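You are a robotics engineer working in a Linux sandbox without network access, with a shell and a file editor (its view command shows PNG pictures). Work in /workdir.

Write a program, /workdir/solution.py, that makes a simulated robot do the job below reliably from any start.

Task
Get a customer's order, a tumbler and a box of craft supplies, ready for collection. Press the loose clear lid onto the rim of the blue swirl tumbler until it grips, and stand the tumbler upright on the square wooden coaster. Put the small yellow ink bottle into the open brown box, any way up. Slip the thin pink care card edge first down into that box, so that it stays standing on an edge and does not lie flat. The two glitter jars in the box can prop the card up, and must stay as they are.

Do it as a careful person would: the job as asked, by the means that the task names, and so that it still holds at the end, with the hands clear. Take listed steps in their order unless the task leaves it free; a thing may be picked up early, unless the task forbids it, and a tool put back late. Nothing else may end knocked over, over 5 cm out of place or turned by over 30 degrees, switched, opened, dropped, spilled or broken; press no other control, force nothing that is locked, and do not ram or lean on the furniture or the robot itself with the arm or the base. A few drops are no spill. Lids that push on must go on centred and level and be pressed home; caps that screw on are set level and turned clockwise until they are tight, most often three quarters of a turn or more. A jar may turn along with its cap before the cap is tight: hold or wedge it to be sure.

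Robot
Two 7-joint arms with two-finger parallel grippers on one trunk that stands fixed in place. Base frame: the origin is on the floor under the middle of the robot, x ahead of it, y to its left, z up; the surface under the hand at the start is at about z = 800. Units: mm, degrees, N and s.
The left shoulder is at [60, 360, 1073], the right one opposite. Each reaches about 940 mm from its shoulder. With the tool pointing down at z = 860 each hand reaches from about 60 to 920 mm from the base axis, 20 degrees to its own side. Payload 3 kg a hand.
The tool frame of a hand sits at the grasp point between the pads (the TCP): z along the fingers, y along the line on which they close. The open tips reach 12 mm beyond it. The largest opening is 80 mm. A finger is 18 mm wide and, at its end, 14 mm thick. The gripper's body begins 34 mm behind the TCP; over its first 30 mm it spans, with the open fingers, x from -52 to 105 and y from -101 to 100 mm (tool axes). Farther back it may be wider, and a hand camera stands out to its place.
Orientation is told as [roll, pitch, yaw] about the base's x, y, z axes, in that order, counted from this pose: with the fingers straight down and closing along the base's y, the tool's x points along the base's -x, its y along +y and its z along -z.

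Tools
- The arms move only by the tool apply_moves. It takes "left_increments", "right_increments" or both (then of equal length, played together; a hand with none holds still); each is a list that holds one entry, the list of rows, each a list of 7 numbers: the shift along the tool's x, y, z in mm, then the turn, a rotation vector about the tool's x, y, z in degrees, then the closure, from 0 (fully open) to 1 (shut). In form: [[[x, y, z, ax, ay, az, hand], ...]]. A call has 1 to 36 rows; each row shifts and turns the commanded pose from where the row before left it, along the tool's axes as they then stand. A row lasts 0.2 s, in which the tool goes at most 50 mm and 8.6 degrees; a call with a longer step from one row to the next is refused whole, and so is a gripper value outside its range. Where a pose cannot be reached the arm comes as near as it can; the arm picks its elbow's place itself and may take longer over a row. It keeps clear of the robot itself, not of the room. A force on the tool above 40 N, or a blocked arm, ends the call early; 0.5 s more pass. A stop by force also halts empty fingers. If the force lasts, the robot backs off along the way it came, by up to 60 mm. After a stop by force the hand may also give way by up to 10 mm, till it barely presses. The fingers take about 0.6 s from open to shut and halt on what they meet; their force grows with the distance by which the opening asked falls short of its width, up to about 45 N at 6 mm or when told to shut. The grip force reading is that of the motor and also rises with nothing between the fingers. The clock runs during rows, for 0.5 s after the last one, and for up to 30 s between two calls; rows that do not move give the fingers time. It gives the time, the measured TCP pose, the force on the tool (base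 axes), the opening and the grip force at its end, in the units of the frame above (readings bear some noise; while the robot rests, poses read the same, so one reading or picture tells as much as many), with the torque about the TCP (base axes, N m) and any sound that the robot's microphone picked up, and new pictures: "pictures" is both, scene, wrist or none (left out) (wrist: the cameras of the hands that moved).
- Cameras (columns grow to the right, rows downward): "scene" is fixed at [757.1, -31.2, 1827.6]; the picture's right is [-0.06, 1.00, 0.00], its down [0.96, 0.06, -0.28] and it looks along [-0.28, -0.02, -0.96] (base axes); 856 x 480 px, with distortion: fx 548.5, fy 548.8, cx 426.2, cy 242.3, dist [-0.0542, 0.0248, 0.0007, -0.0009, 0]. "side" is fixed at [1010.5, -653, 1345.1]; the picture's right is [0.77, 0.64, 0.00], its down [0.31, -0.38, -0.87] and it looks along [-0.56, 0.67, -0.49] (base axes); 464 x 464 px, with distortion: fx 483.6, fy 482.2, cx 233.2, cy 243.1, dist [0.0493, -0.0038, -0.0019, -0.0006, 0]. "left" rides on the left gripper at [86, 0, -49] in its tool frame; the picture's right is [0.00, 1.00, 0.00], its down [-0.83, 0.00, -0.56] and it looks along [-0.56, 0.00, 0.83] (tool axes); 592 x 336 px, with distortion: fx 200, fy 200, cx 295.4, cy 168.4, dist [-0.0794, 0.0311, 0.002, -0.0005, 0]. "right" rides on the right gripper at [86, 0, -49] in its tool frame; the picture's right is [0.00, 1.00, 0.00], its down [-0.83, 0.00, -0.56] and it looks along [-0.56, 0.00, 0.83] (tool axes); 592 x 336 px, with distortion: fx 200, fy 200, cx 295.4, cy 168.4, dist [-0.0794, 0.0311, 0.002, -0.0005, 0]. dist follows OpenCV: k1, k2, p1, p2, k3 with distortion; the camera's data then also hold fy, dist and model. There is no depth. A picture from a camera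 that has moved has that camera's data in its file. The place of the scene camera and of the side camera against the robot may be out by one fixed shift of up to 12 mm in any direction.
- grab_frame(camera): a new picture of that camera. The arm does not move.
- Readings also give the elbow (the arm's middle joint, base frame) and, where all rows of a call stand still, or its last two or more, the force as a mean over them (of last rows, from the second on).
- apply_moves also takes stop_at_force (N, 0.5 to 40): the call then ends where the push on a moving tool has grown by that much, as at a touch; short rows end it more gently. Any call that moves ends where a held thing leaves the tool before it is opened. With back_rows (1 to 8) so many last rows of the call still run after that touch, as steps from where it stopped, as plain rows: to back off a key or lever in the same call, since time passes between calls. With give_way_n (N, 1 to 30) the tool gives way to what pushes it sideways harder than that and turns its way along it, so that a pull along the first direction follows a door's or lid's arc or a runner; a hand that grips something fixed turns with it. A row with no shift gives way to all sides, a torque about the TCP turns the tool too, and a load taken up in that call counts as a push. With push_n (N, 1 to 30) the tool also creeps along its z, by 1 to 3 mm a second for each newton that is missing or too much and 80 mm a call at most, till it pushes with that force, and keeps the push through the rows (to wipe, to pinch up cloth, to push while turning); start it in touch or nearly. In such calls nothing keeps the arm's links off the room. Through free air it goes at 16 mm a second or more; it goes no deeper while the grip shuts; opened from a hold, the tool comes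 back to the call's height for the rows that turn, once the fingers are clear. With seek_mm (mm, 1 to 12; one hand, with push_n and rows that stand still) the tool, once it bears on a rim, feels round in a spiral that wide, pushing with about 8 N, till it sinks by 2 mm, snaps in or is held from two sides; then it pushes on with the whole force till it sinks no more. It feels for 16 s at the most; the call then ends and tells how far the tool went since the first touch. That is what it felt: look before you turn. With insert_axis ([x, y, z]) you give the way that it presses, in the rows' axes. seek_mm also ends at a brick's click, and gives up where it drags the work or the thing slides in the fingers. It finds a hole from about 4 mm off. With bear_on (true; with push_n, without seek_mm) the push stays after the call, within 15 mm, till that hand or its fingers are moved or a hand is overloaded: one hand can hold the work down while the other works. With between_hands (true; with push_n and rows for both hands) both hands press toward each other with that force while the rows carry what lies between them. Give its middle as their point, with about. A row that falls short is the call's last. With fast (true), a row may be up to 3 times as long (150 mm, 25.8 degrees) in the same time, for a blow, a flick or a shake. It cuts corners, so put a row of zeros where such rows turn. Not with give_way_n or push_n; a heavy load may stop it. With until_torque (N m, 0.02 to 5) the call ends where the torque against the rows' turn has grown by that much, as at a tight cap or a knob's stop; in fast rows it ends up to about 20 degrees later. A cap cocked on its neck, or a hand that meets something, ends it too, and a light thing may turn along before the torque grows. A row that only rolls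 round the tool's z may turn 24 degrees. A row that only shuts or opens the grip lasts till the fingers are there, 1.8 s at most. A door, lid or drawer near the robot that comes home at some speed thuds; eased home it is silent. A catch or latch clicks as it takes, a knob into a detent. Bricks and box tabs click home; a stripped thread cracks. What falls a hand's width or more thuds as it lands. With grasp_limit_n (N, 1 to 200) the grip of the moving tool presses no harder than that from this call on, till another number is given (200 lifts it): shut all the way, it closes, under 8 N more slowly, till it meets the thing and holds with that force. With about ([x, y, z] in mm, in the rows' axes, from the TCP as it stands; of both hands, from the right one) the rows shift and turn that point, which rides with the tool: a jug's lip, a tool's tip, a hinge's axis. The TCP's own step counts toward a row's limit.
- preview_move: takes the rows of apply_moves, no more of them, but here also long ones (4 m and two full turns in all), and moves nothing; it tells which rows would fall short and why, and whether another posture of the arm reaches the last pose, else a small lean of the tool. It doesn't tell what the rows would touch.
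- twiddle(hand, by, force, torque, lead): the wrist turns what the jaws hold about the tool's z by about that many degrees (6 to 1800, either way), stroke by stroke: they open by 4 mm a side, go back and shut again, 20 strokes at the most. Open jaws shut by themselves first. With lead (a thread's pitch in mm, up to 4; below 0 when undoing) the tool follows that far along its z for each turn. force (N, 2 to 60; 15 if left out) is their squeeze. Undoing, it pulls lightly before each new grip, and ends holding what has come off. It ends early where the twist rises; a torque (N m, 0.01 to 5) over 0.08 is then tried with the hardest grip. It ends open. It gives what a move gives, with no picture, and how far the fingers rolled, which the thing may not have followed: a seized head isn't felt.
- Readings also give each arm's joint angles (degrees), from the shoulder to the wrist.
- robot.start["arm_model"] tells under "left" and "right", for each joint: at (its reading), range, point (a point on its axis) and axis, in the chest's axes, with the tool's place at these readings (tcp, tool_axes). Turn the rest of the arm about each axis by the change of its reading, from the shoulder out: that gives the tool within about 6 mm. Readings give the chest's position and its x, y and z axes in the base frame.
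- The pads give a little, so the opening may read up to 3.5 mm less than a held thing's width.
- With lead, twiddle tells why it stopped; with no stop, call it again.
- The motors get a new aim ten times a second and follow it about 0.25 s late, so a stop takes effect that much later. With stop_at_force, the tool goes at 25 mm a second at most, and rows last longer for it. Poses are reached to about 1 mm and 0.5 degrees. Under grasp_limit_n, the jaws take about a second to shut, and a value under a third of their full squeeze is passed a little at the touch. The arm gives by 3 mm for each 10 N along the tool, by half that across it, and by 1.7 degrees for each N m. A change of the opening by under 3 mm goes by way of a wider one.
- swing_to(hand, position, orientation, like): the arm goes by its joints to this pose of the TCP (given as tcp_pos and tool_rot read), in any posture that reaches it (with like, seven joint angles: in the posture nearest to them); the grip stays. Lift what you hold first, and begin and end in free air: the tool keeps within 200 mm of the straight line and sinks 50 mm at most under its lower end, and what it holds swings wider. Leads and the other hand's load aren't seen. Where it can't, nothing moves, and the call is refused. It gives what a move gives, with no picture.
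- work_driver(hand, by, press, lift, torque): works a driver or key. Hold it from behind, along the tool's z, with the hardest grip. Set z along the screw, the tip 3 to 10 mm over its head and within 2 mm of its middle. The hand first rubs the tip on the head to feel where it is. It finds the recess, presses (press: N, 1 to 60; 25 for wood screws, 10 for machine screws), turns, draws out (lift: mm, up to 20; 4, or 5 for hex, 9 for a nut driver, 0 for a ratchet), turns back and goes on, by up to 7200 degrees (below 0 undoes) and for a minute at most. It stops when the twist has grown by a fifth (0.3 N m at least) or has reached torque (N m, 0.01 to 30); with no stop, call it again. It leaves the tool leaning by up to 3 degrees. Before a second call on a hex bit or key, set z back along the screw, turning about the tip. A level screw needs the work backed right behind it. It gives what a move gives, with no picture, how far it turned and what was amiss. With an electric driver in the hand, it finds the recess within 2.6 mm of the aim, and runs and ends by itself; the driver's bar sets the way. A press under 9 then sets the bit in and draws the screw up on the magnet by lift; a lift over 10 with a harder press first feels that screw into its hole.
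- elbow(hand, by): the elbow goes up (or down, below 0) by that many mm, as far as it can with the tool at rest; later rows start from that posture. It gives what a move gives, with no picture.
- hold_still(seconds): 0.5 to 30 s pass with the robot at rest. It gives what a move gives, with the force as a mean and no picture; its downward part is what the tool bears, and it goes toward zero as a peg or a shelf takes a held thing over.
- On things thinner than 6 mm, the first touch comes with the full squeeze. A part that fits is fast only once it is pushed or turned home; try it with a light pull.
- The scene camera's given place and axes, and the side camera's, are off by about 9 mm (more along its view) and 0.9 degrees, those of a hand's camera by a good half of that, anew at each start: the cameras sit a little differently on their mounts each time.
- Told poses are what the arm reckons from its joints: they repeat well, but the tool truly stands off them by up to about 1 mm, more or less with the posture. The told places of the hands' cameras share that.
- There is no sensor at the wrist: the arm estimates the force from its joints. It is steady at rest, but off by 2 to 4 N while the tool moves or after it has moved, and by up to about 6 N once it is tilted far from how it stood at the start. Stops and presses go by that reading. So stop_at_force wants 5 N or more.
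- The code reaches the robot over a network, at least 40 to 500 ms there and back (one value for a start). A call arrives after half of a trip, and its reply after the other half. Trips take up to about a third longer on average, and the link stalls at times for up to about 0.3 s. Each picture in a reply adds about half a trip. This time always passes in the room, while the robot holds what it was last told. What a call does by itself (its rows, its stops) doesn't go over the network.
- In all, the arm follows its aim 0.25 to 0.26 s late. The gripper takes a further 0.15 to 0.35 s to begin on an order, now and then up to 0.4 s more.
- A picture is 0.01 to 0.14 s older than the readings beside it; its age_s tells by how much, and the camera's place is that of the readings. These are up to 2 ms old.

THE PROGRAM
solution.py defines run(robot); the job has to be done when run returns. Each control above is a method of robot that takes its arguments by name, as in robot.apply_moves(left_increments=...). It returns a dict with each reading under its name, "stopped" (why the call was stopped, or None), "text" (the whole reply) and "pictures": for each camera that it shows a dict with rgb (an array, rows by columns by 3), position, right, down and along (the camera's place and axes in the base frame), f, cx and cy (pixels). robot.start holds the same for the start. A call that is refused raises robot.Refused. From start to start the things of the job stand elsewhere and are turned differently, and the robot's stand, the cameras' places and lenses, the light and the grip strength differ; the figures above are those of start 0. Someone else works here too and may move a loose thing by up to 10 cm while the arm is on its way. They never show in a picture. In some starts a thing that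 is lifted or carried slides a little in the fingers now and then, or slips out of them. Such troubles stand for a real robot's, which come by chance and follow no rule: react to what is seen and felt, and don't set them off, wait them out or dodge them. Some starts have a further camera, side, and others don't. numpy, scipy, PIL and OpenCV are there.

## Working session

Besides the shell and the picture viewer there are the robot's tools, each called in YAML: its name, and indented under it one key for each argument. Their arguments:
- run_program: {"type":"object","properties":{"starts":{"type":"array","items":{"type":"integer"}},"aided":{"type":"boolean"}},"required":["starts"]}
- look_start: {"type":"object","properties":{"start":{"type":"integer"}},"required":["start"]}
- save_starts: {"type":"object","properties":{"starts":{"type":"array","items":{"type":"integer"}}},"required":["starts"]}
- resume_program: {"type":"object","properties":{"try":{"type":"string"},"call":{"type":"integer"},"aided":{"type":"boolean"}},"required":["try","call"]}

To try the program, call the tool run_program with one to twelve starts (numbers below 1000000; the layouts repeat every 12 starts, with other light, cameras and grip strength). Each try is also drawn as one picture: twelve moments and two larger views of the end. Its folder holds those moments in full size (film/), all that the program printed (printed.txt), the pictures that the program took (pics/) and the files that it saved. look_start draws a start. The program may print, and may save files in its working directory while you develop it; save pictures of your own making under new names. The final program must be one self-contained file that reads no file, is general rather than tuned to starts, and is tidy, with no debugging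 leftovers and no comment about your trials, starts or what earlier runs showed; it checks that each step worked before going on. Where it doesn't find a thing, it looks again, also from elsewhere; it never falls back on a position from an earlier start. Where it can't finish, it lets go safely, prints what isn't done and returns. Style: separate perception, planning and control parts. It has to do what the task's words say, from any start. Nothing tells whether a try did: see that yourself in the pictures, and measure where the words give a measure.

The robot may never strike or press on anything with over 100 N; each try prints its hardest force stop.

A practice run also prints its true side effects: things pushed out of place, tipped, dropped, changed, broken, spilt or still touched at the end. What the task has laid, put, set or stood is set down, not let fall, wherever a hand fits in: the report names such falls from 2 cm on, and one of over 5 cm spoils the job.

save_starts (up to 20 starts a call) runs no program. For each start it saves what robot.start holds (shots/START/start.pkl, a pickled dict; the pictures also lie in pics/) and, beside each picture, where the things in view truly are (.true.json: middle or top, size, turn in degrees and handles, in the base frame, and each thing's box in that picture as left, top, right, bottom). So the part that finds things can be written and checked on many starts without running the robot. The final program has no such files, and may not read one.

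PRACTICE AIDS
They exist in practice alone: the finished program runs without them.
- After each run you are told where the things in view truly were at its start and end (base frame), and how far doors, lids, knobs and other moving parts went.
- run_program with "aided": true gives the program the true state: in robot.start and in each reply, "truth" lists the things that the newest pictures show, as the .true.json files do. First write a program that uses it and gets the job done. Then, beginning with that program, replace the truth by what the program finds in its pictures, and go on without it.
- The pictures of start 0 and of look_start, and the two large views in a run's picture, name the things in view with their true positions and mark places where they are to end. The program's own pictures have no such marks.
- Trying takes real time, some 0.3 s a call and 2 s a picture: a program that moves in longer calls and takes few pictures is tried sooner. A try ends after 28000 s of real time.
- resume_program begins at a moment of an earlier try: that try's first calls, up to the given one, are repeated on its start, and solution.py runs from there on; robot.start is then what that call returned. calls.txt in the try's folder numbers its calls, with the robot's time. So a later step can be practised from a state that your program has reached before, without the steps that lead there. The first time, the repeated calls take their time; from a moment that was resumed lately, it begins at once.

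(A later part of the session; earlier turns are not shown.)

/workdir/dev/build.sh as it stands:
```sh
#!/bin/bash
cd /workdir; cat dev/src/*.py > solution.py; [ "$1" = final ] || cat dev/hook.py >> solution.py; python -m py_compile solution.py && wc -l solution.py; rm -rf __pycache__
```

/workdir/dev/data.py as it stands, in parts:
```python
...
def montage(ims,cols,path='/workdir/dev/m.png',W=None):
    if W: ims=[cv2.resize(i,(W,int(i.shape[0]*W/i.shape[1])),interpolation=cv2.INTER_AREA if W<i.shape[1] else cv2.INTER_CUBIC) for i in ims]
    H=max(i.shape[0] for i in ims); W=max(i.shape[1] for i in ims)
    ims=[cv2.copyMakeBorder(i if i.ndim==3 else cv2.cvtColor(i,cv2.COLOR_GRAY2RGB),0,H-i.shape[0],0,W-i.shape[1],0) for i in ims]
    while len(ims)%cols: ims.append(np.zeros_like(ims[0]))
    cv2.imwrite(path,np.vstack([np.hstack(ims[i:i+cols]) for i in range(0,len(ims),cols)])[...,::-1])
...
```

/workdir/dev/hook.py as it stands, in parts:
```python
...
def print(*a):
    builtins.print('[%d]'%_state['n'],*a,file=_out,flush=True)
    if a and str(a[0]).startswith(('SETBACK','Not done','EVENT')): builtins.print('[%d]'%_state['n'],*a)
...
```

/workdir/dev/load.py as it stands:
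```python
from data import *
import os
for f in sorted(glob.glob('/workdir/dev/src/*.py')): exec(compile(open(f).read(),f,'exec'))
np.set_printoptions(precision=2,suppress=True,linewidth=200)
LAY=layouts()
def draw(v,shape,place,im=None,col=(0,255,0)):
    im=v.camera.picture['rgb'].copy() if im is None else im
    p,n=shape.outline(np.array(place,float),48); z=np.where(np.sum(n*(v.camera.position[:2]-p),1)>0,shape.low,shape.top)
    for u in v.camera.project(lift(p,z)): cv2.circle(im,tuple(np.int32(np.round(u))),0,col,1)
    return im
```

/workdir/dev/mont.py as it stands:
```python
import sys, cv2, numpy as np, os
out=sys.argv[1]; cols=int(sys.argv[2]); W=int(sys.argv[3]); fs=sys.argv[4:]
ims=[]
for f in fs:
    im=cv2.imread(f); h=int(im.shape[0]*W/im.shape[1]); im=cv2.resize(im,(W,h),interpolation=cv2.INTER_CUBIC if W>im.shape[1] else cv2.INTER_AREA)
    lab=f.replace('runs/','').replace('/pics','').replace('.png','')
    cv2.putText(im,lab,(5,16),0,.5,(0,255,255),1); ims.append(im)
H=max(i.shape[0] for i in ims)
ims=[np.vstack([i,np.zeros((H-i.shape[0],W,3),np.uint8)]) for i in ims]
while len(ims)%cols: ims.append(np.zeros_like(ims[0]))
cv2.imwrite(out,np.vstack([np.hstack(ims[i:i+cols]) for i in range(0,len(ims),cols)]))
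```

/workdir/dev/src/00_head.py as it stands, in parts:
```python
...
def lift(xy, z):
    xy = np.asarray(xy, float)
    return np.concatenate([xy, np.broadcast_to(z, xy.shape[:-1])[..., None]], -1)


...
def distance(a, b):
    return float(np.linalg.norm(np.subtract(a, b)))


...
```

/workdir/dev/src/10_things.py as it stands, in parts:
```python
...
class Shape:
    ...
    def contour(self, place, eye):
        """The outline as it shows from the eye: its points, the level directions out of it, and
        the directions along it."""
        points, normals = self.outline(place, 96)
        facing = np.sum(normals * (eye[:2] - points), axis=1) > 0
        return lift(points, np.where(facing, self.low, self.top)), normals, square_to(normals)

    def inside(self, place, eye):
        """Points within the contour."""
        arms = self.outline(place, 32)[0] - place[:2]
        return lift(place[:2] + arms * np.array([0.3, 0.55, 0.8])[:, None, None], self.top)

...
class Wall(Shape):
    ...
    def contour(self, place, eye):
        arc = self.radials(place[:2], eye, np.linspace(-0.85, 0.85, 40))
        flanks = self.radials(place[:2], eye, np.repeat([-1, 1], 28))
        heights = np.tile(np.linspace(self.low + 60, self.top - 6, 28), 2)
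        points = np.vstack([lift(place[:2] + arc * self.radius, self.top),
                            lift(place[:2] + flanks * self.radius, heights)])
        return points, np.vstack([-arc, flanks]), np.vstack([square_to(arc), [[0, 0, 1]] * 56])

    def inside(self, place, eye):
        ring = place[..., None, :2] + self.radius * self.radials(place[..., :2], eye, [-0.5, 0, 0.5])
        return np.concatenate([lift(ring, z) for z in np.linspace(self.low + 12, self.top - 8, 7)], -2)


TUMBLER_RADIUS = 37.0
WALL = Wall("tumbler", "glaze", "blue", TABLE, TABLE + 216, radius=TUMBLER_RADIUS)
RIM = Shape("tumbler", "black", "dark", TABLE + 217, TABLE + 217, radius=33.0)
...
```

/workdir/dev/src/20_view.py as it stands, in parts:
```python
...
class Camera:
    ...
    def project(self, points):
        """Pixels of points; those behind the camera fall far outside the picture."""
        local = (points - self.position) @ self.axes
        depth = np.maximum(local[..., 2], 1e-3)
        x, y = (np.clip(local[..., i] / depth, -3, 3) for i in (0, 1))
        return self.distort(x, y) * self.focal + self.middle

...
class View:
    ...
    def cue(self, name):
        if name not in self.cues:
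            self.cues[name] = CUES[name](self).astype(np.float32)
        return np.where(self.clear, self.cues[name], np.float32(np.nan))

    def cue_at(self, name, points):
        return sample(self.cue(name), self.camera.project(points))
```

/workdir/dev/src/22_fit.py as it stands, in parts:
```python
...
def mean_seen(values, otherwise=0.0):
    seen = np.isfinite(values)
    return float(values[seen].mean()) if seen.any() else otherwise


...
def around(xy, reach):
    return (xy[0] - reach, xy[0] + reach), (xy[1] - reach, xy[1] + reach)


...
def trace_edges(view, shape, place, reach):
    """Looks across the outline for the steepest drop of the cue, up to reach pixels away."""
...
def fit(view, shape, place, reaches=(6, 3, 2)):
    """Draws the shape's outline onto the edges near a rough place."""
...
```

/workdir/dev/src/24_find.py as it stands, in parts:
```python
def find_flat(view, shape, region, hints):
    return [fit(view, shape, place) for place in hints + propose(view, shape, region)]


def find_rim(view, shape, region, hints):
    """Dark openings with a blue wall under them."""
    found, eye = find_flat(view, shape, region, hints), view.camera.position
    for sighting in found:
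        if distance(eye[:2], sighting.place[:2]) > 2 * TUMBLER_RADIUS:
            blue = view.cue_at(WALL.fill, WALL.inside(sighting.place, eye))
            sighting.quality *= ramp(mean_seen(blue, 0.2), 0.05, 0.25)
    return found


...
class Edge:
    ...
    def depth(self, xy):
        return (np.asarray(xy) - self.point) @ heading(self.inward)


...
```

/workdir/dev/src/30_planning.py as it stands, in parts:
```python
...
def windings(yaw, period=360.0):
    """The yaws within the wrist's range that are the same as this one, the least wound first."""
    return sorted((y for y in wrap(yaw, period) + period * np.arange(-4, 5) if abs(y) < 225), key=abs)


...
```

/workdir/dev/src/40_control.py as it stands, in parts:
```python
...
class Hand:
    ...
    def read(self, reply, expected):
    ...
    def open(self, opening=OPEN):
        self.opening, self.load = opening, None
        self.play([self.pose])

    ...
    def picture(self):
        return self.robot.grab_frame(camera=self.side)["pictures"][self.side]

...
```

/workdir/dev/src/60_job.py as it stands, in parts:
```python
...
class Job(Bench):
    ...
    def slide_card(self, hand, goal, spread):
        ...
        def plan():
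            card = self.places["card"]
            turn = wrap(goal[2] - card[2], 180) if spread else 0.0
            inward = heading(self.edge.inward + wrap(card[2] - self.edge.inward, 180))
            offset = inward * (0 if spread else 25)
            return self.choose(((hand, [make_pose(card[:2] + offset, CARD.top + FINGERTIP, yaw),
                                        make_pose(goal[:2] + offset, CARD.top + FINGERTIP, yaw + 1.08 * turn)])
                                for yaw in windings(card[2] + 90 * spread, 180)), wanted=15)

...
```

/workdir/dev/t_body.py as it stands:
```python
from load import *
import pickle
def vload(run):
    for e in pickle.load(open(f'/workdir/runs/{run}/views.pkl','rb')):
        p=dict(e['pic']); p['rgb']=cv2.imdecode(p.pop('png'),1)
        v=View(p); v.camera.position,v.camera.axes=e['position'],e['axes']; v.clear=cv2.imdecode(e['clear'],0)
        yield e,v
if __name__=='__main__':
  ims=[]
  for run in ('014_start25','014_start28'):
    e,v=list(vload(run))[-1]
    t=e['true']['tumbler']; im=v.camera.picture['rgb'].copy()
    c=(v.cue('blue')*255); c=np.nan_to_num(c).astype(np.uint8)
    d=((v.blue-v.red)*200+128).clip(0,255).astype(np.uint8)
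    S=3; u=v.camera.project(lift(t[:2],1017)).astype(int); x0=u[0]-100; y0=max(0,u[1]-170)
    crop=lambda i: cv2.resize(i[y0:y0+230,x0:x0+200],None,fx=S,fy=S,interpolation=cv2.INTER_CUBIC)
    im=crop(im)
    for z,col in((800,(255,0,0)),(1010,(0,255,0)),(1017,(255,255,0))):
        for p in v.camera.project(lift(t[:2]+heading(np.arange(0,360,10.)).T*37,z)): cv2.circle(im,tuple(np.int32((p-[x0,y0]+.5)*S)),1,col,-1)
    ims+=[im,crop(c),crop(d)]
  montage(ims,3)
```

run_program:
  starts: [28,34]
  aided: true

```text
start 28: the program ran to its end; ended at 196 s after 122 calls; force stops 0; side effects: none; picture: runs/020_start28/film.png
truly, at the start (base frame, mm): blue swirl tumbler middle [539.0, -324.0, 908.0], turned -177.0 degrees; wooden coaster middle [654.0, -236.0, 806.0], turned -85.0 degrees; yellow ink bottle middle [620.0, 290.0, 843.0], turned 0.0 degrees; packing box middle [700.0, 50.0, 844.0], turned -90.0 degrees; care card middle [560.0, 140.0, 801.0], turned -66.0 degrees; gift carton top [700.0, 50.0, 804.0], turned -90.0 degrees; lid middle [700.0, 95.0, 887.0], turned -90.0 degrees; ink bottle cap middle [620.0, 290.0, 873.0], turned 0.0 degrees; lid middle [700.0, 5.0, 887.0], turned -90.0 degrees; glitter jar middle [700.0, 95.0, 847.0], turned -90.0 degrees; glitter jar middle [700.0, 5.0, 847.0], turned -90.0 degrees
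truly, at the end (base frame, mm): blue swirl tumbler middle [652.0, -236.0, 920.0], turned -178.0 degrees; wooden coaster middle [654.0, -236.0, 806.0], turned -85.0 degrees; yellow ink bottle middle [702.0, 144.0, 847.0], turned 0.0 degrees; packing box middle [700.0, 50.0, 844.0], turned -90.0 degrees; care card middle [560.0, 140.0, 801.0], turned -66.0 degrees; lid middle [700.0, 95.0, 887.0], turned -90.0 degrees; ink bottle cap middle [702.0, 144.0, 877.0], turned 0.0 degrees; glitter jar middle [700.0, 95.0, 847.0], turned -90.0 degrees; lid middle [700.0, 5.0, 887.0], turned -90.0 degrees; glitter jar middle [700.0, 5.0, 847.0], turned -90.0 degrees; tumbler lid middle [652.0, -236.0, 1030.0], turned -83.0 degrees; turner arm middle [900.0, 145.0, 896.0], turned 90.0 degrees; black tumbler middle [900.0, 34.0, 895.0], turned 90.0 degrees; drive socket middle [900.0, 303.0, 896.0], turned to 0.0 degrees (shut 0.0, open 360.0); cup turner middle [899.0, 233.0, 869.0], turned -90.0 degrees; turner switch middle [900.0, 354.0, 941.0], turned to -12.0 degrees (shut -12.0, open 12.0)
truly, parts that move: drive socket turns from 0 (shut) to 360 (open) degrees: 0 at the start, 0 to 0 on the way, 0 at the end; turner switch turns from -12 (shut) to 12 (open) degrees: -12 at the start, -12 to -12 on the way, -12 at the end
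[108] SETBACK pack_card no way to reach it was found
[114] SETBACK pack_card no way to reach it was found
[120] SETBACK pack_card no way to reach it was found

start 34: the program ran to its end; ended at 119 s after 61 calls; force stops 0; side effects: none; picture: runs/020_start34/film.png
truly, at the start (base frame, mm): blue swirl tumbler middle [540.0, -373.0, 908.0], turned -26.0 degrees; wooden coaster middle [547.0, -171.0, 806.0], turned 93.0 degrees; yellow ink bottle middle [620.0, 290.0, 843.0], turned 0.0 degrees; packing box middle [700.0, 50.0, 844.0], turned -90.0 degrees; care card middle [552.0, 122.0, 801.0], turned -45.0 degrees; gift carton top [700.0, 50.0, 804.0], turned -90.0 degrees; ink bottle cap middle [620.0, 290.0, 873.0], turned 0.0 degrees; lid middle [700.0, 95.0, 887.0], turned -90.0 degrees; lid middle [700.0, 5.0, 887.0], turned -90.0 degrees; ink bottle cap middle [761.0, -301.0, 873.0], turned -71.0 degrees; ink bottle cap middle [761.0, -358.0, 873.0], turned -70.0 degrees; glitter jar middle [700.0, 95.0, 847.0], turned -90.0 degrees; ink bottle cap middle [765.0, -246.0, 873.0], turned -86.0 degrees; ink bottle cap middle [763.0, -419.0, 873.0], turned -89.0 degrees
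truly, at the end (base frame, mm): blue swirl tumbler middle [540.0, -373.0, 908.0], turned -26.0 degrees; wooden coaster middle [547.0, -171.0, 806.0], turned 93.0 degrees; yellow ink bottle middle [620.0, 290.0, 843.0], turned 0.0 degrees; packing box middle [700.0, 50.0, 844.0], turned -90.0 degrees; care card middle [552.0, 122.0, 801.0], turned -45.0 degrees; gift carton top [700.0, 50.0, 804.0], turned -90.0 degrees; ink bottle cap middle [765.0, -246.0, 873.0], turned -86.0 degrees; ink bottle cap middle [761.0, -301.0, 873.0], turned -71.0 degrees; ink bottle cap middle [761.0, -358.0, 873.0], turned -70.0 degrees; white ink bottle middle [765.0, -246.0, 843.0], turned -86.0 degrees; ink bottle cap middle [847.0, -273.0, 873.0], turned -89.0 degrees; teal ink bottle middle [761.0, -301.0, 843.0], turned -71.0 degrees; lid middle [700.0, 5.0, 887.0], turned -90.0 degrees; ink bottle cap middle [763.0, -419.0, 873.0], turned -89.0 degrees; blue ink bottle middle [761.0, -358.0, 843.0], turned -70.0 degrees; red ink bottle middle [847.0, -273.0, 843.0], turned -89.0 degrees
truly, parts that move: turner switch turns from -12 (shut) to 12 (open) degrees: -12 at the start, -12 to -12 on the way, -12 at the end; drive socket turns from 0 (shut) to 360 (open) degrees: 0 at the start, 0 to 0 on the way, 0 at the end
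[11] SETBACK close_tumbler the tumbler is not where it was thought to be
[35] SETBACK close_tumbler the tumbler is nowhere to be seen
[59] SETBACK close_tumbler the tumbler is nowhere to be seen
```

```bash
cd /workdir; head -8 runs/020_start34/trace.txt | cut -c1-170; echo; sed -n '/bottle height/,$p' runs/020_start28/trace.txt | head -8| cut -c1-150; ls runs/020_start34/pics/*.png | head -12 | xargs -n1 basename | tr '\n' ' ';  python dev/mont.py dev/m.png 3 592 $(ls runs/020_start34/pics/*.png | head -9)
```

```text
[6]    at right [ 531.2 -380.  1159.5    0.     0.     0. ] [ -0. -16.  -2. 123.  -1.  73.  -2.]
[8]    see tumbler (array([ 535.2, -375.8,    0. ]), 'q 1.00', 'err', array([-4.8, -2.8]))
[8]    see tumbler (array([ 535.2, -375.8,    0. ]), 'q 1.00', 'err', array([-4.8, -2.8]))
[9]    at right [ 535.4 -375.8 1061.1    0.1    0.   -45.1] [ -5. -12.   3. 133.   1.  58.  43.]
[11]    see tumbler None
[11] SETBACK close_tumbler the tumbler is not where it was thought to be
[19]    at left [ 430.4  149.7 1100.4    0.     0.     0.1] [ 13. -23.  15. 138.   6.  65.  24.]
[22]    at right [ 430.5 -199.4 1100.1   -0.2    0.2   -0. ] [  9. -27.  13. 141.   6.  66.  18.]

[103] bottle height 0.6000000000000227
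[106]    at left [530.5 139.5 960.3  -0.2  25.1   0.6] [ 17.  16.   5. 112.   8.  75.  19.]
[108] edge Edge(point=array([450.9, 138.5]), inward=np.float64(0.5))
[108] SETBACK pack_card no way to reach it was found
[112]    at left [545.8 138.2 959.9   0.2  25.2   0.6] [ 16.  18.   5. 108.   8.  77.  19.]
[114] edge Edge(point=array([450.7, 138.5]), inward=np.float64(0.5))
[114] SETBACK pack_card no way to reach it was found
[118]    at left [545.5 138.9 959.8  -0.3  24.9   0.4] [ 16.  18.   5. 109.   8.  76.  19.]
000_left.png 000_right.png 000_scene.png 000_side.png 004_right.png 005_left.png 006_scene.png 010_right.png 013_right.png 020_right.png 021_left.png 022_scene.png 
```

View /workdir/dev/m.png

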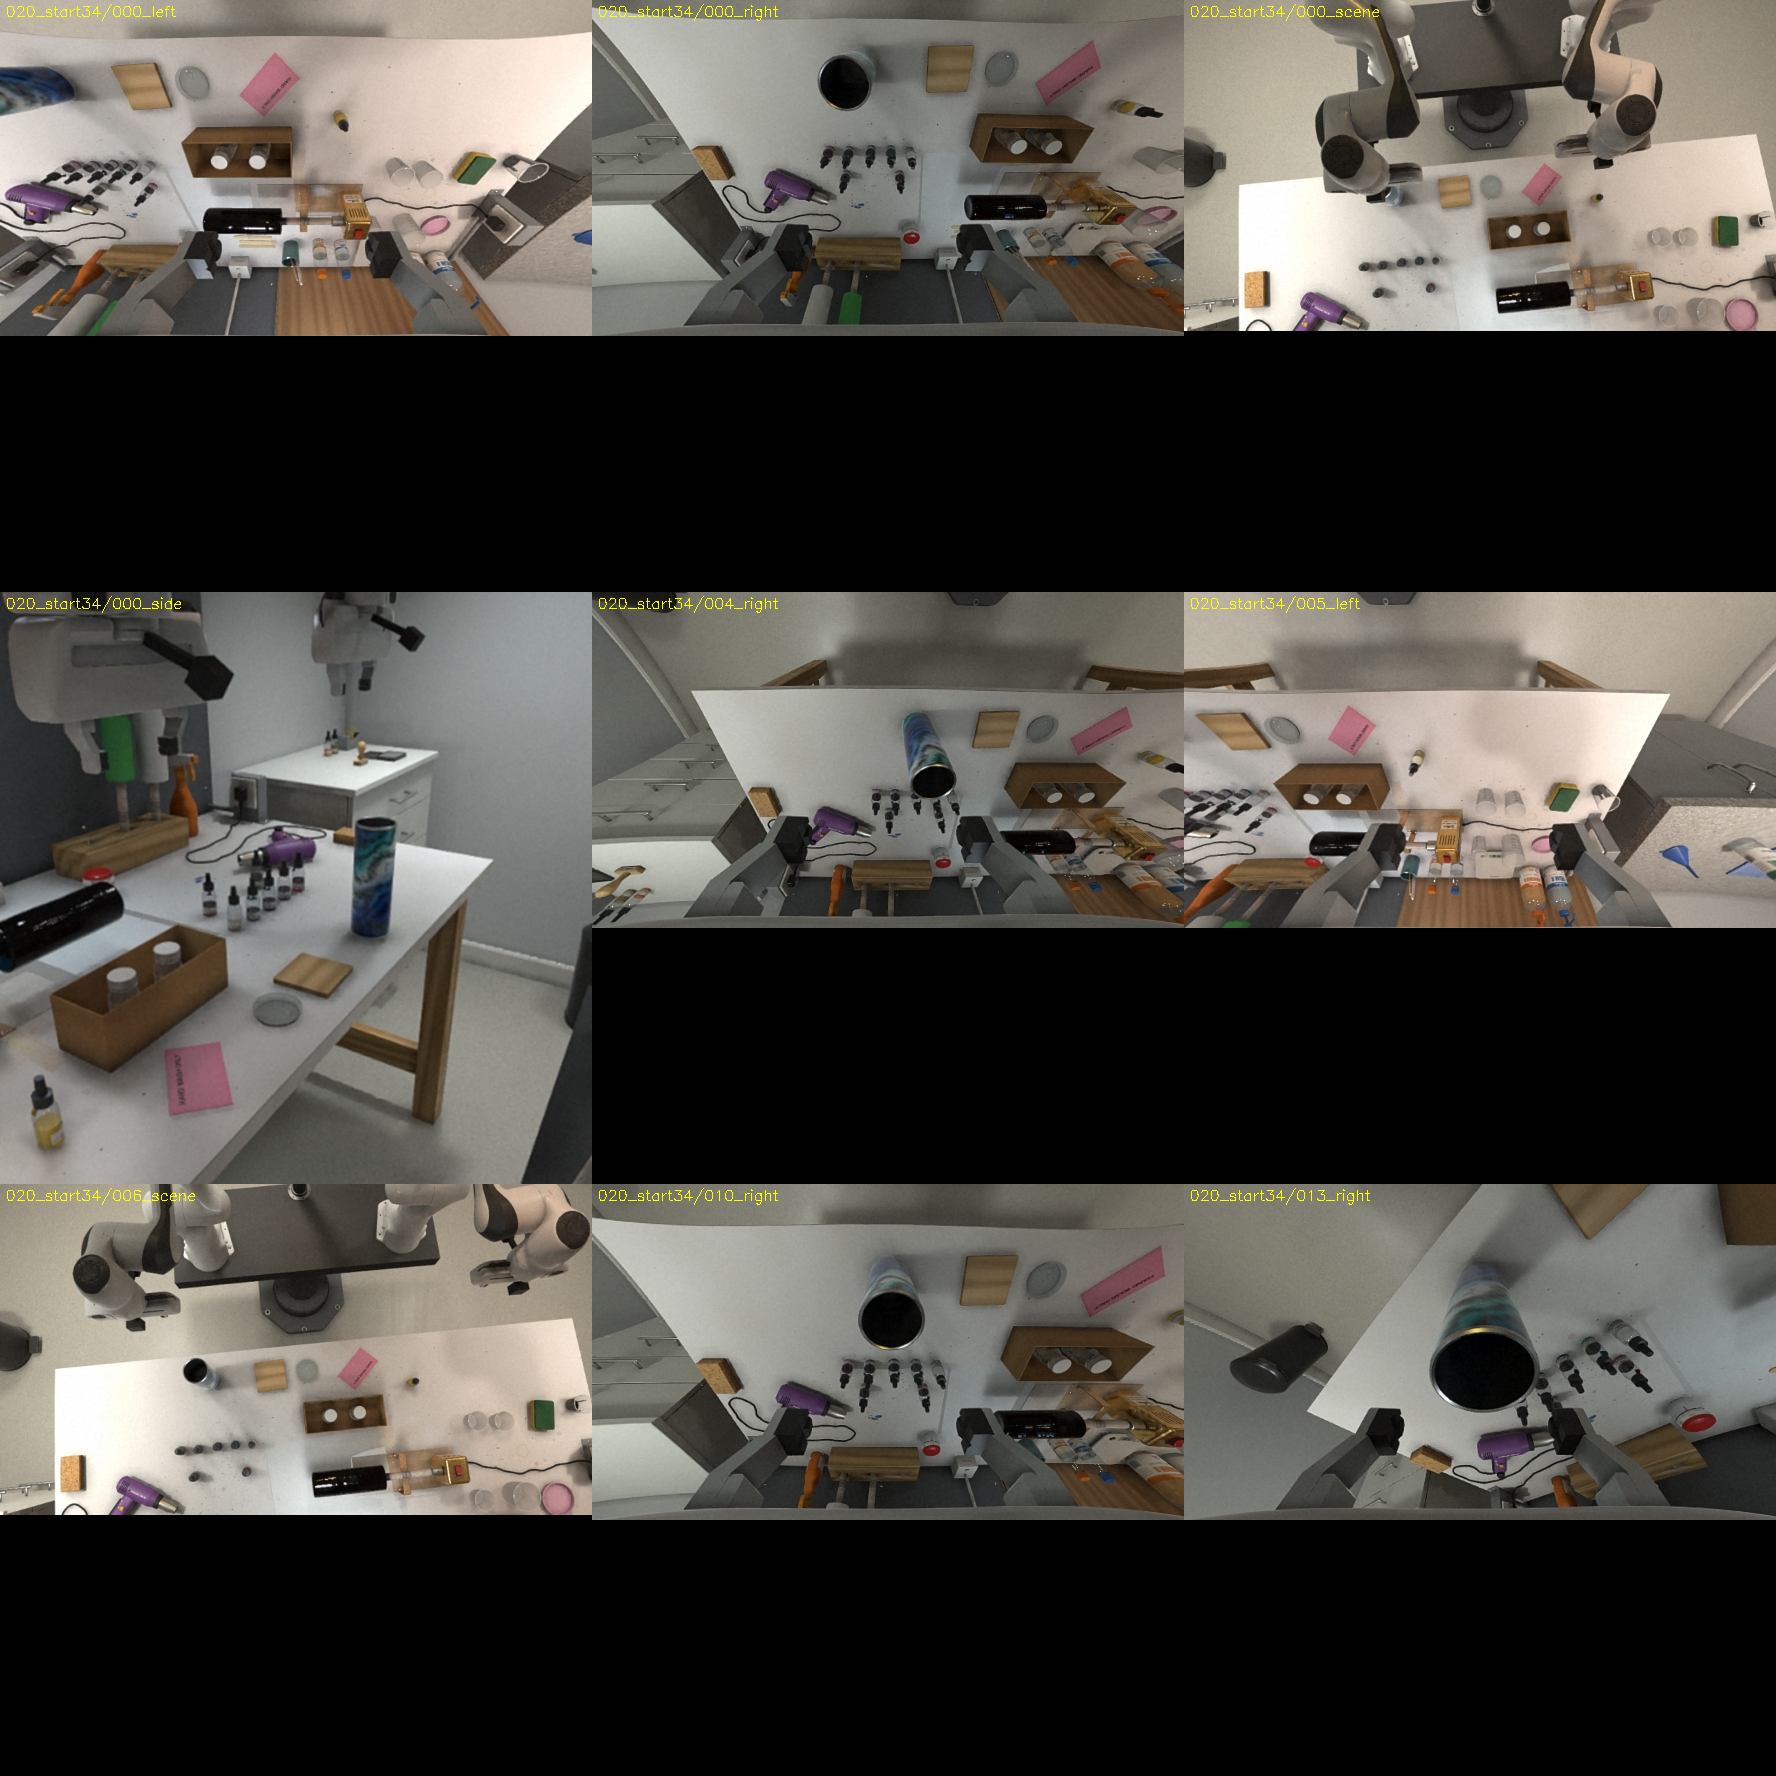

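```bash
cd /workdir/dev; python - <<'E'
from t_body import *
e,v=list(vload('020_start34'))[2]
s=find_flat(v,RIM,around(e['last'],130),[e['last']])[0]
print(s.quality, mean_seen(v.cue_at('blue',WALL.inside(s.place,v.camera.position))), distance(v.camera.position[:2],s.place[:2]))
s=open('src/24_find.py').read()
s=s.replace("> 2 * TUMBLER_RADIUS:","> 4 * TUMBLER_RADIUS:")
open('src/24_find.py','w').write(s)
s=open('src/60_job.py').read()
s=s.replace('''                                for yaw in windings(card[2] + 90 * spread, 180)), wanted=15)''','''                                for yaw in (windings(card[2] + 90, 180) if spread else
                                            windings(card[2], 180) + windings(card[2], 15))), wanted=15)''')
s=s.replace("offset = inward * (0 if spread else 25)","offset = inward * (25 if self.edge.depth(goal[:2]) < 50 else 0)")
open('src/60_job.py','w').write(s)
E
./build.sh
```

```text
0.4166666666666667 0.14689098298549652 79.13202511327526
1412 solution.py
```

run_program:
  starts: [28,34]
  aided: true

```text
start 28: the program ran to its end; ended at 316 s after 184 calls; force stops 0; side effects: none; picture: runs/021_start28/film.png
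truly, at the start (base frame, mm): blue swirl tumbler middle [539.0, -324.0, 908.0], turned -177.0 degrees; wooden coaster middle [654.0, -236.0, 806.0], turned -85.0 degrees; yellow ink bottle middle [620.0, 290.0, 843.0], turned 0.0 degrees; packing box middle [700.0, 50.0, 844.0], turned -90.0 degrees; care card middle [560.0, 140.0, 801.0], turned -66.0 degrees; gift carton top [700.0, 50.0, 804.0], turned -90.0 degrees; lid middle [700.0, 95.0, 887.0], turned -90.0 degrees; ink bottle cap middle [620.0, 290.0, 873.0], turned 0.0 degrees; lid middle [700.0, 5.0, 887.0], turned -90.0 degrees; glitter jar middle [700.0, 95.0, 847.0], turned -90.0 degrees; glitter jar middle [700.0, 5.0, 847.0], turned -90.0 degrees
truly, at the end (base frame, mm): blue swirl tumbler middle [654.0, -238.0, 920.0], turned -178.0 degrees; wooden coaster middle [654.0, -236.0, 806.0], turned -85.0 degrees; yellow ink bottle middle [701.0, 145.0, 847.0], turned 0.0 degrees; packing box middle [700.0, 50.0, 844.0], turned -90.0 degrees; care card middle [675.0, 50.0, 866.0], turned 0.0 degrees; tumbler lid middle [654.0, -237.0, 1030.0], turned -91.0 degrees
truly, parts that move: drive socket turns from 0 (shut) to 360 (open) degrees: 0 at the start, 0 to 0 on the way, 0 at the end; turner switch turns from -12 (shut) to 12 (open) degrees: -12 at the start, -12 to -12 on the way, -12 at the end

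start 34: the program ran to its end; ended at 120 s after 61 calls; force stops 0; side effects: none; picture: runs/021_start34/film.png
truly, at the start (base frame, mm): blue swirl tumbler middle [540.0, -373.0, 908.0], turned -26.0 degrees; wooden coaster middle [547.0, -171.0, 806.0], turned 93.0 degrees; yellow ink bottle middle [620.0, 290.0, 843.0], turned 0.0 degrees; packing box middle [700.0, 50.0, 844.0], turned -90.0 degrees; care card middle [552.0, 122.0, 801.0], turned -45.0 degrees; gift carton top [700.0, 50.0, 804.0], turned -90.0 degrees; ink bottle cap middle [620.0, 290.0, 873.0], turned 0.0 degrees; lid middle [700.0, 95.0, 887.0], turned -90.0 degrees; lid middle [700.0, 5.0, 887.0], turned -90.0 degrees; ink bottle cap middle [761.0, -301.0, 873.0], turned -71.0 degrees; ink bottle cap middle [761.0, -358.0, 873.0], turned -70.0 degrees; glitter jar middle [700.0, 95.0, 847.0], turned -90.0 degrees; ink bottle cap middle [765.0, -246.0, 873.0], turned -86.0 degrees; ink bottle cap middle [763.0, -419.0, 873.0], turned -89.0 degrees
truly, at the end (base frame, mm): blue swirl tumbler middle [540.0, -373.0, 908.0], turned -26.0 degrees; wooden coaster middle [547.0, -171.0, 806.0], turned 93.0 degrees; yellow ink bottle middle [620.0, 290.0, 843.0], turned 0.0 degrees; packing box middle [700.0, 50.0, 844.0], turned -90.0 degrees; care card middle [552.0, 122.0, 801.0], turned -45.0 degrees; gift carton top [700.0, 50.0, 804.0], turned -90.0 degrees; ink bottle cap middle [765.0, -246.0, 873.0], turned -86.0 degrees; ink bottle cap middle [761.0, -301.0, 873.0], turned -71.0 degrees; ink bottle cap middle [761.0, -358.0, 873.0], turned -70.0 degrees; white ink bottle middle [765.0, -246.0, 843.0], turned -86.0 degrees; ink bottle cap middle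 [847.0, -273.0, 873.0], turned -89.0 degrees; teal ink bottle middle [761.0, -301.0, 843.0], turned -71.0 degrees; lid middle [700.0, 5.0, 887.0], turned -90.0 degrees; ink bottle cap middle [763.0, -419.0, 873.0], turned -89.0 degrees; blue ink bottle middle [761.0, -358.0, 843.0], turned -70.0 degrees; red ink bottle middle [847.0, -273.0, 843.0], turned -89.0 degrees
truly, parts that move: turner switch turns from -12 (shut) to 12 (open) degrees: -12 at the start, -12 to -12 on the way, -12 at the end; drive socket turns from 0 (shut) to 360 (open) degrees: 0 at the start, 0 to 0 on the way, 0 at the end
[11] SETBACK close_tumbler the tumbler is not where it was thought to be
[35] SETBACK close_tumbler the tumbler is nowhere to be seen
[59] SETBACK close_tumbler the tumbler is nowhere to be seen
```

```bash
cd /workdir/dev; sed -n '/bottle height/,$p' ../runs/021_start28/trace.txt | cut -c1-130 | grep -v 'stopped in row'; python - <<'E'
from t_body import *
e,v=list(vload('021_start34'))[2]
for s in find_flat(v,RIM,around(e['last'],130),[e['last']]): print(s.place,s.quality)
s=fit(v,RIM,e['last']); t=trace_edges(v,RIM,s.place,2)
print(t['offset'][::3], t['strong'][::3]*1, t['scale'][::12])
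u=v.camera.project(lift(s.place[:2],1017)).astype(int); S=4
crop=lambda i: cv2.resize(i[u[1]-70:u[1]+70,u[0]-80:u[0]+80],None,fx=S,fy=S,interpolation=cv2.INTER_CUBIC)
im=crop(v.camera.picture['rgb'])
for p in v.camera.project(RIM.contour(s.place,v.camera.position)[0]): cv2.circle(im,tuple(np.int32((p-u+[80,70]+.5)*S)),1,(0,255,0),-1)
montage([im,crop((np.nan_to_num(v.cue('black'))*255).astype(np.uint8))],2)
E
```

```text
[103] bottle height 0.7000000000000455
[106]    at left [529.9 139.7 960.4   0.   24.7   0.5] [ 17.  16.   6. 112.   8.  75.  19.]
[108] edge Edge(point=array([450.6, 138.4]), inward=np.float64(0.0))
[109]    at left [560.4 139.4 924.7  -0.1   0.3  -5.6] [ 18.  12.   5. 127.  -1.  42.  19.]
[111]    see card (array([560.4, 139.7, 114.6]), 'q 1.00', 'err', array([ 0.4, -0.3]))
[113]       true card [553. 209. 801. -64.   0.]  in left [14.  67.6 26. ] w 30.4
[115] slide False 814.2 [-2.5  1.1  6.3]
[116]       true card [522. 208. 801. -63.   0.]  in left [12.7 68.  13.5] w 30.4
[119]    see card (array([521. , 207.6, 117.7]), 'q 1.00', 'err', array([-0. , -0.4]))
[119] card at [521.  207.6 117.7] goal [525.6 139.5  20. ] True
[120]    at left [521.4 207.6 924.7  -0.1  -0.1  28.2] [ 15.   3.   3. 140.  -0.  38.  47.]
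[122]    see card (array([521.5, 207.9, 117.7]), 'q 1.00', 'err', array([ 0.5, -0.1]))
[126] slide True 814.6 [-2.9  1.3  7.7]
[127]       true card [ 530.  207.  801. -119.    0.]  in left [-1.   4.  13.4] w 80.0
[130]    see card (array([530.1, 206.7,  61.3]), 'q 1.00', 'err', array([ 0.1, -0.3]))
[130] card at [530.1 206.7  61.3] goal [525.6 207.6  28. ] True
[131]    at left [530.3 206.3 923.8   0.2   0.  -28.8] [ -9.   5.  27. 138.  -4.  38.  -8.]
[133]    see card (array([529.9, 206.7,  61.2]), 'q 1.00', 'err', array([-0.1, -0.3]))
[137] slide True 814.7 [-1.8  1.7  7.6]
[138]       true card [ 526.  209.  801. -148.    0.]  in left [ 2.1  1.3 13.5] w 80.0
[141]    see card (array([525.3, 207.9,  32.2]), 'q 1.00', 'err', array([ 0.3, -1.1]))
[141] card at [525.3 207.9  32.2] goal [525.6 206.7  28. ] True
[142]    at left [546.  221.1 923.9   0.    0.   32.1] [-20.   7.  35. 136.  -6.  39.  53.]
[144]    see card (array([525.7, 207.8,  32.2]), 'q 1.00', 'err', array([ 0.7, -1.2]))
[148] slide False 814.4 [-4.3 -0.5  7.8]
[149]       true card [ 485.  208.  801. -147.    0.]  in left [18.8 -3.7 13.2] w 29.8
[152]    see card (array([484.7, 207.1,  33.6]), 'q 1.00', 'err', array([ 0.7, -0.9]))
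[152] card at [484.7 207.1  33.6] goal [475.6 207.9  28. ] True
[153]    at left [506.  220.7 924.2   0.1   0.   33.7] [-22.   0.  40. 143.  -0.  37.  51.]
[155]    see card (array([484.5, 207.1,  33.6]), 'q 1.00', 'err', array([ 0.5, -0.9]))
[159] slide False 814.3 [-1.1  1.1  7.3]
[160]       true card [ 479.  207.  801. -147.    0.]  in left [24.3 -0.8 13.5] w 29.6
[161]       true card [ 477.  207.  801. -146.    0.]  in left [23.8 -0.8 20.4] w 29.8
[163]    see card (array([477.7, 206.4,  33.9]), 'q 1.00', 'err', array([ 0.7, -0.6]))
[163] card at [477.7 206.4  33.9] goal [475.6 207.1  28. ] True
[164]    at left [ 395.   150.5 1019.9    0.2    0.1  -56.2] [  2. -26.  30. 150.  16.  54. -36.]
[172]       true card [ 479.  207.  821. -146.    1.]  in left [-0.4  0.3 50.3] w 1.8
[173]       true card [ 537.  246. 1022. -146.    1.]  in left [-0.3  0.6 51. ] w 1.8
[174]       true card [ 521.  235.  999. -174.   89.]  in left [ 0.3  1.2 50.8] w 1.8
[175]       true card [681.  43. 999.  -1.  95.]  in left [ 0.8  1.  51.1] w 1.8
[175]    at left [ 685.7   42.2 1049.9   -6.4    0.   -90. ] [ 21.  34.   8.  73.  -1.  80. -62.]
[177]    see box (array([699.6,  51.6, -89.7]), 'q 1.00', 'err', array([-0.4,  1.6]))
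[178]       true card [678.  51. 974.  -1.  95.]  in left [ 0.9  0.6 51.8] w 1.8
[179]       true card [667.  50. 875.  -1.  95.]  in left [-0.   0.6 51.2] w 1.8
[180]       true card [675.  50. 866.   0. 102.]  in left [ 0.3  9.4 58.9] w 39.8
[184] END {'tumbler': array([ 654., -238.,  920., -178.,    0.]), 'coaster': array([ 654., -236.,  806.,  -85.,    0.]), 'bottle':
[ 532.25 -368.96    0.  ] 0.40625
[ 532.06 -368.6    -0.  ] 0.4270833333333333
[ 421.26 -428.      0.  ] 0.0
[ 464.07 -436.03   -0.  ] 0.0
[ 416.88 -454.89   -0.  ] 0.022664496941225874
[-1.78 -1.64 -1.53 -1.39 -1.26  0.    0.    0.    0.    0.    0.    0.    0.    0.    0.    0.    0.    0.   -1.12 -1.17 -1.23 -1.36 -1.5  -1.65 -1.8  -1.78 -1.66 -1.62 -1.59 -1.66 -1.69 -1.77] [1 1 1 1 0 0 0 0 0 0 0 0 0 0 0 0 0 0 0 1 1 0 0 0 1 1 1 1 1 1 1 1] [1.09 1.58 1.83 1.77 1.81 1.61 1.11 0.93]
```

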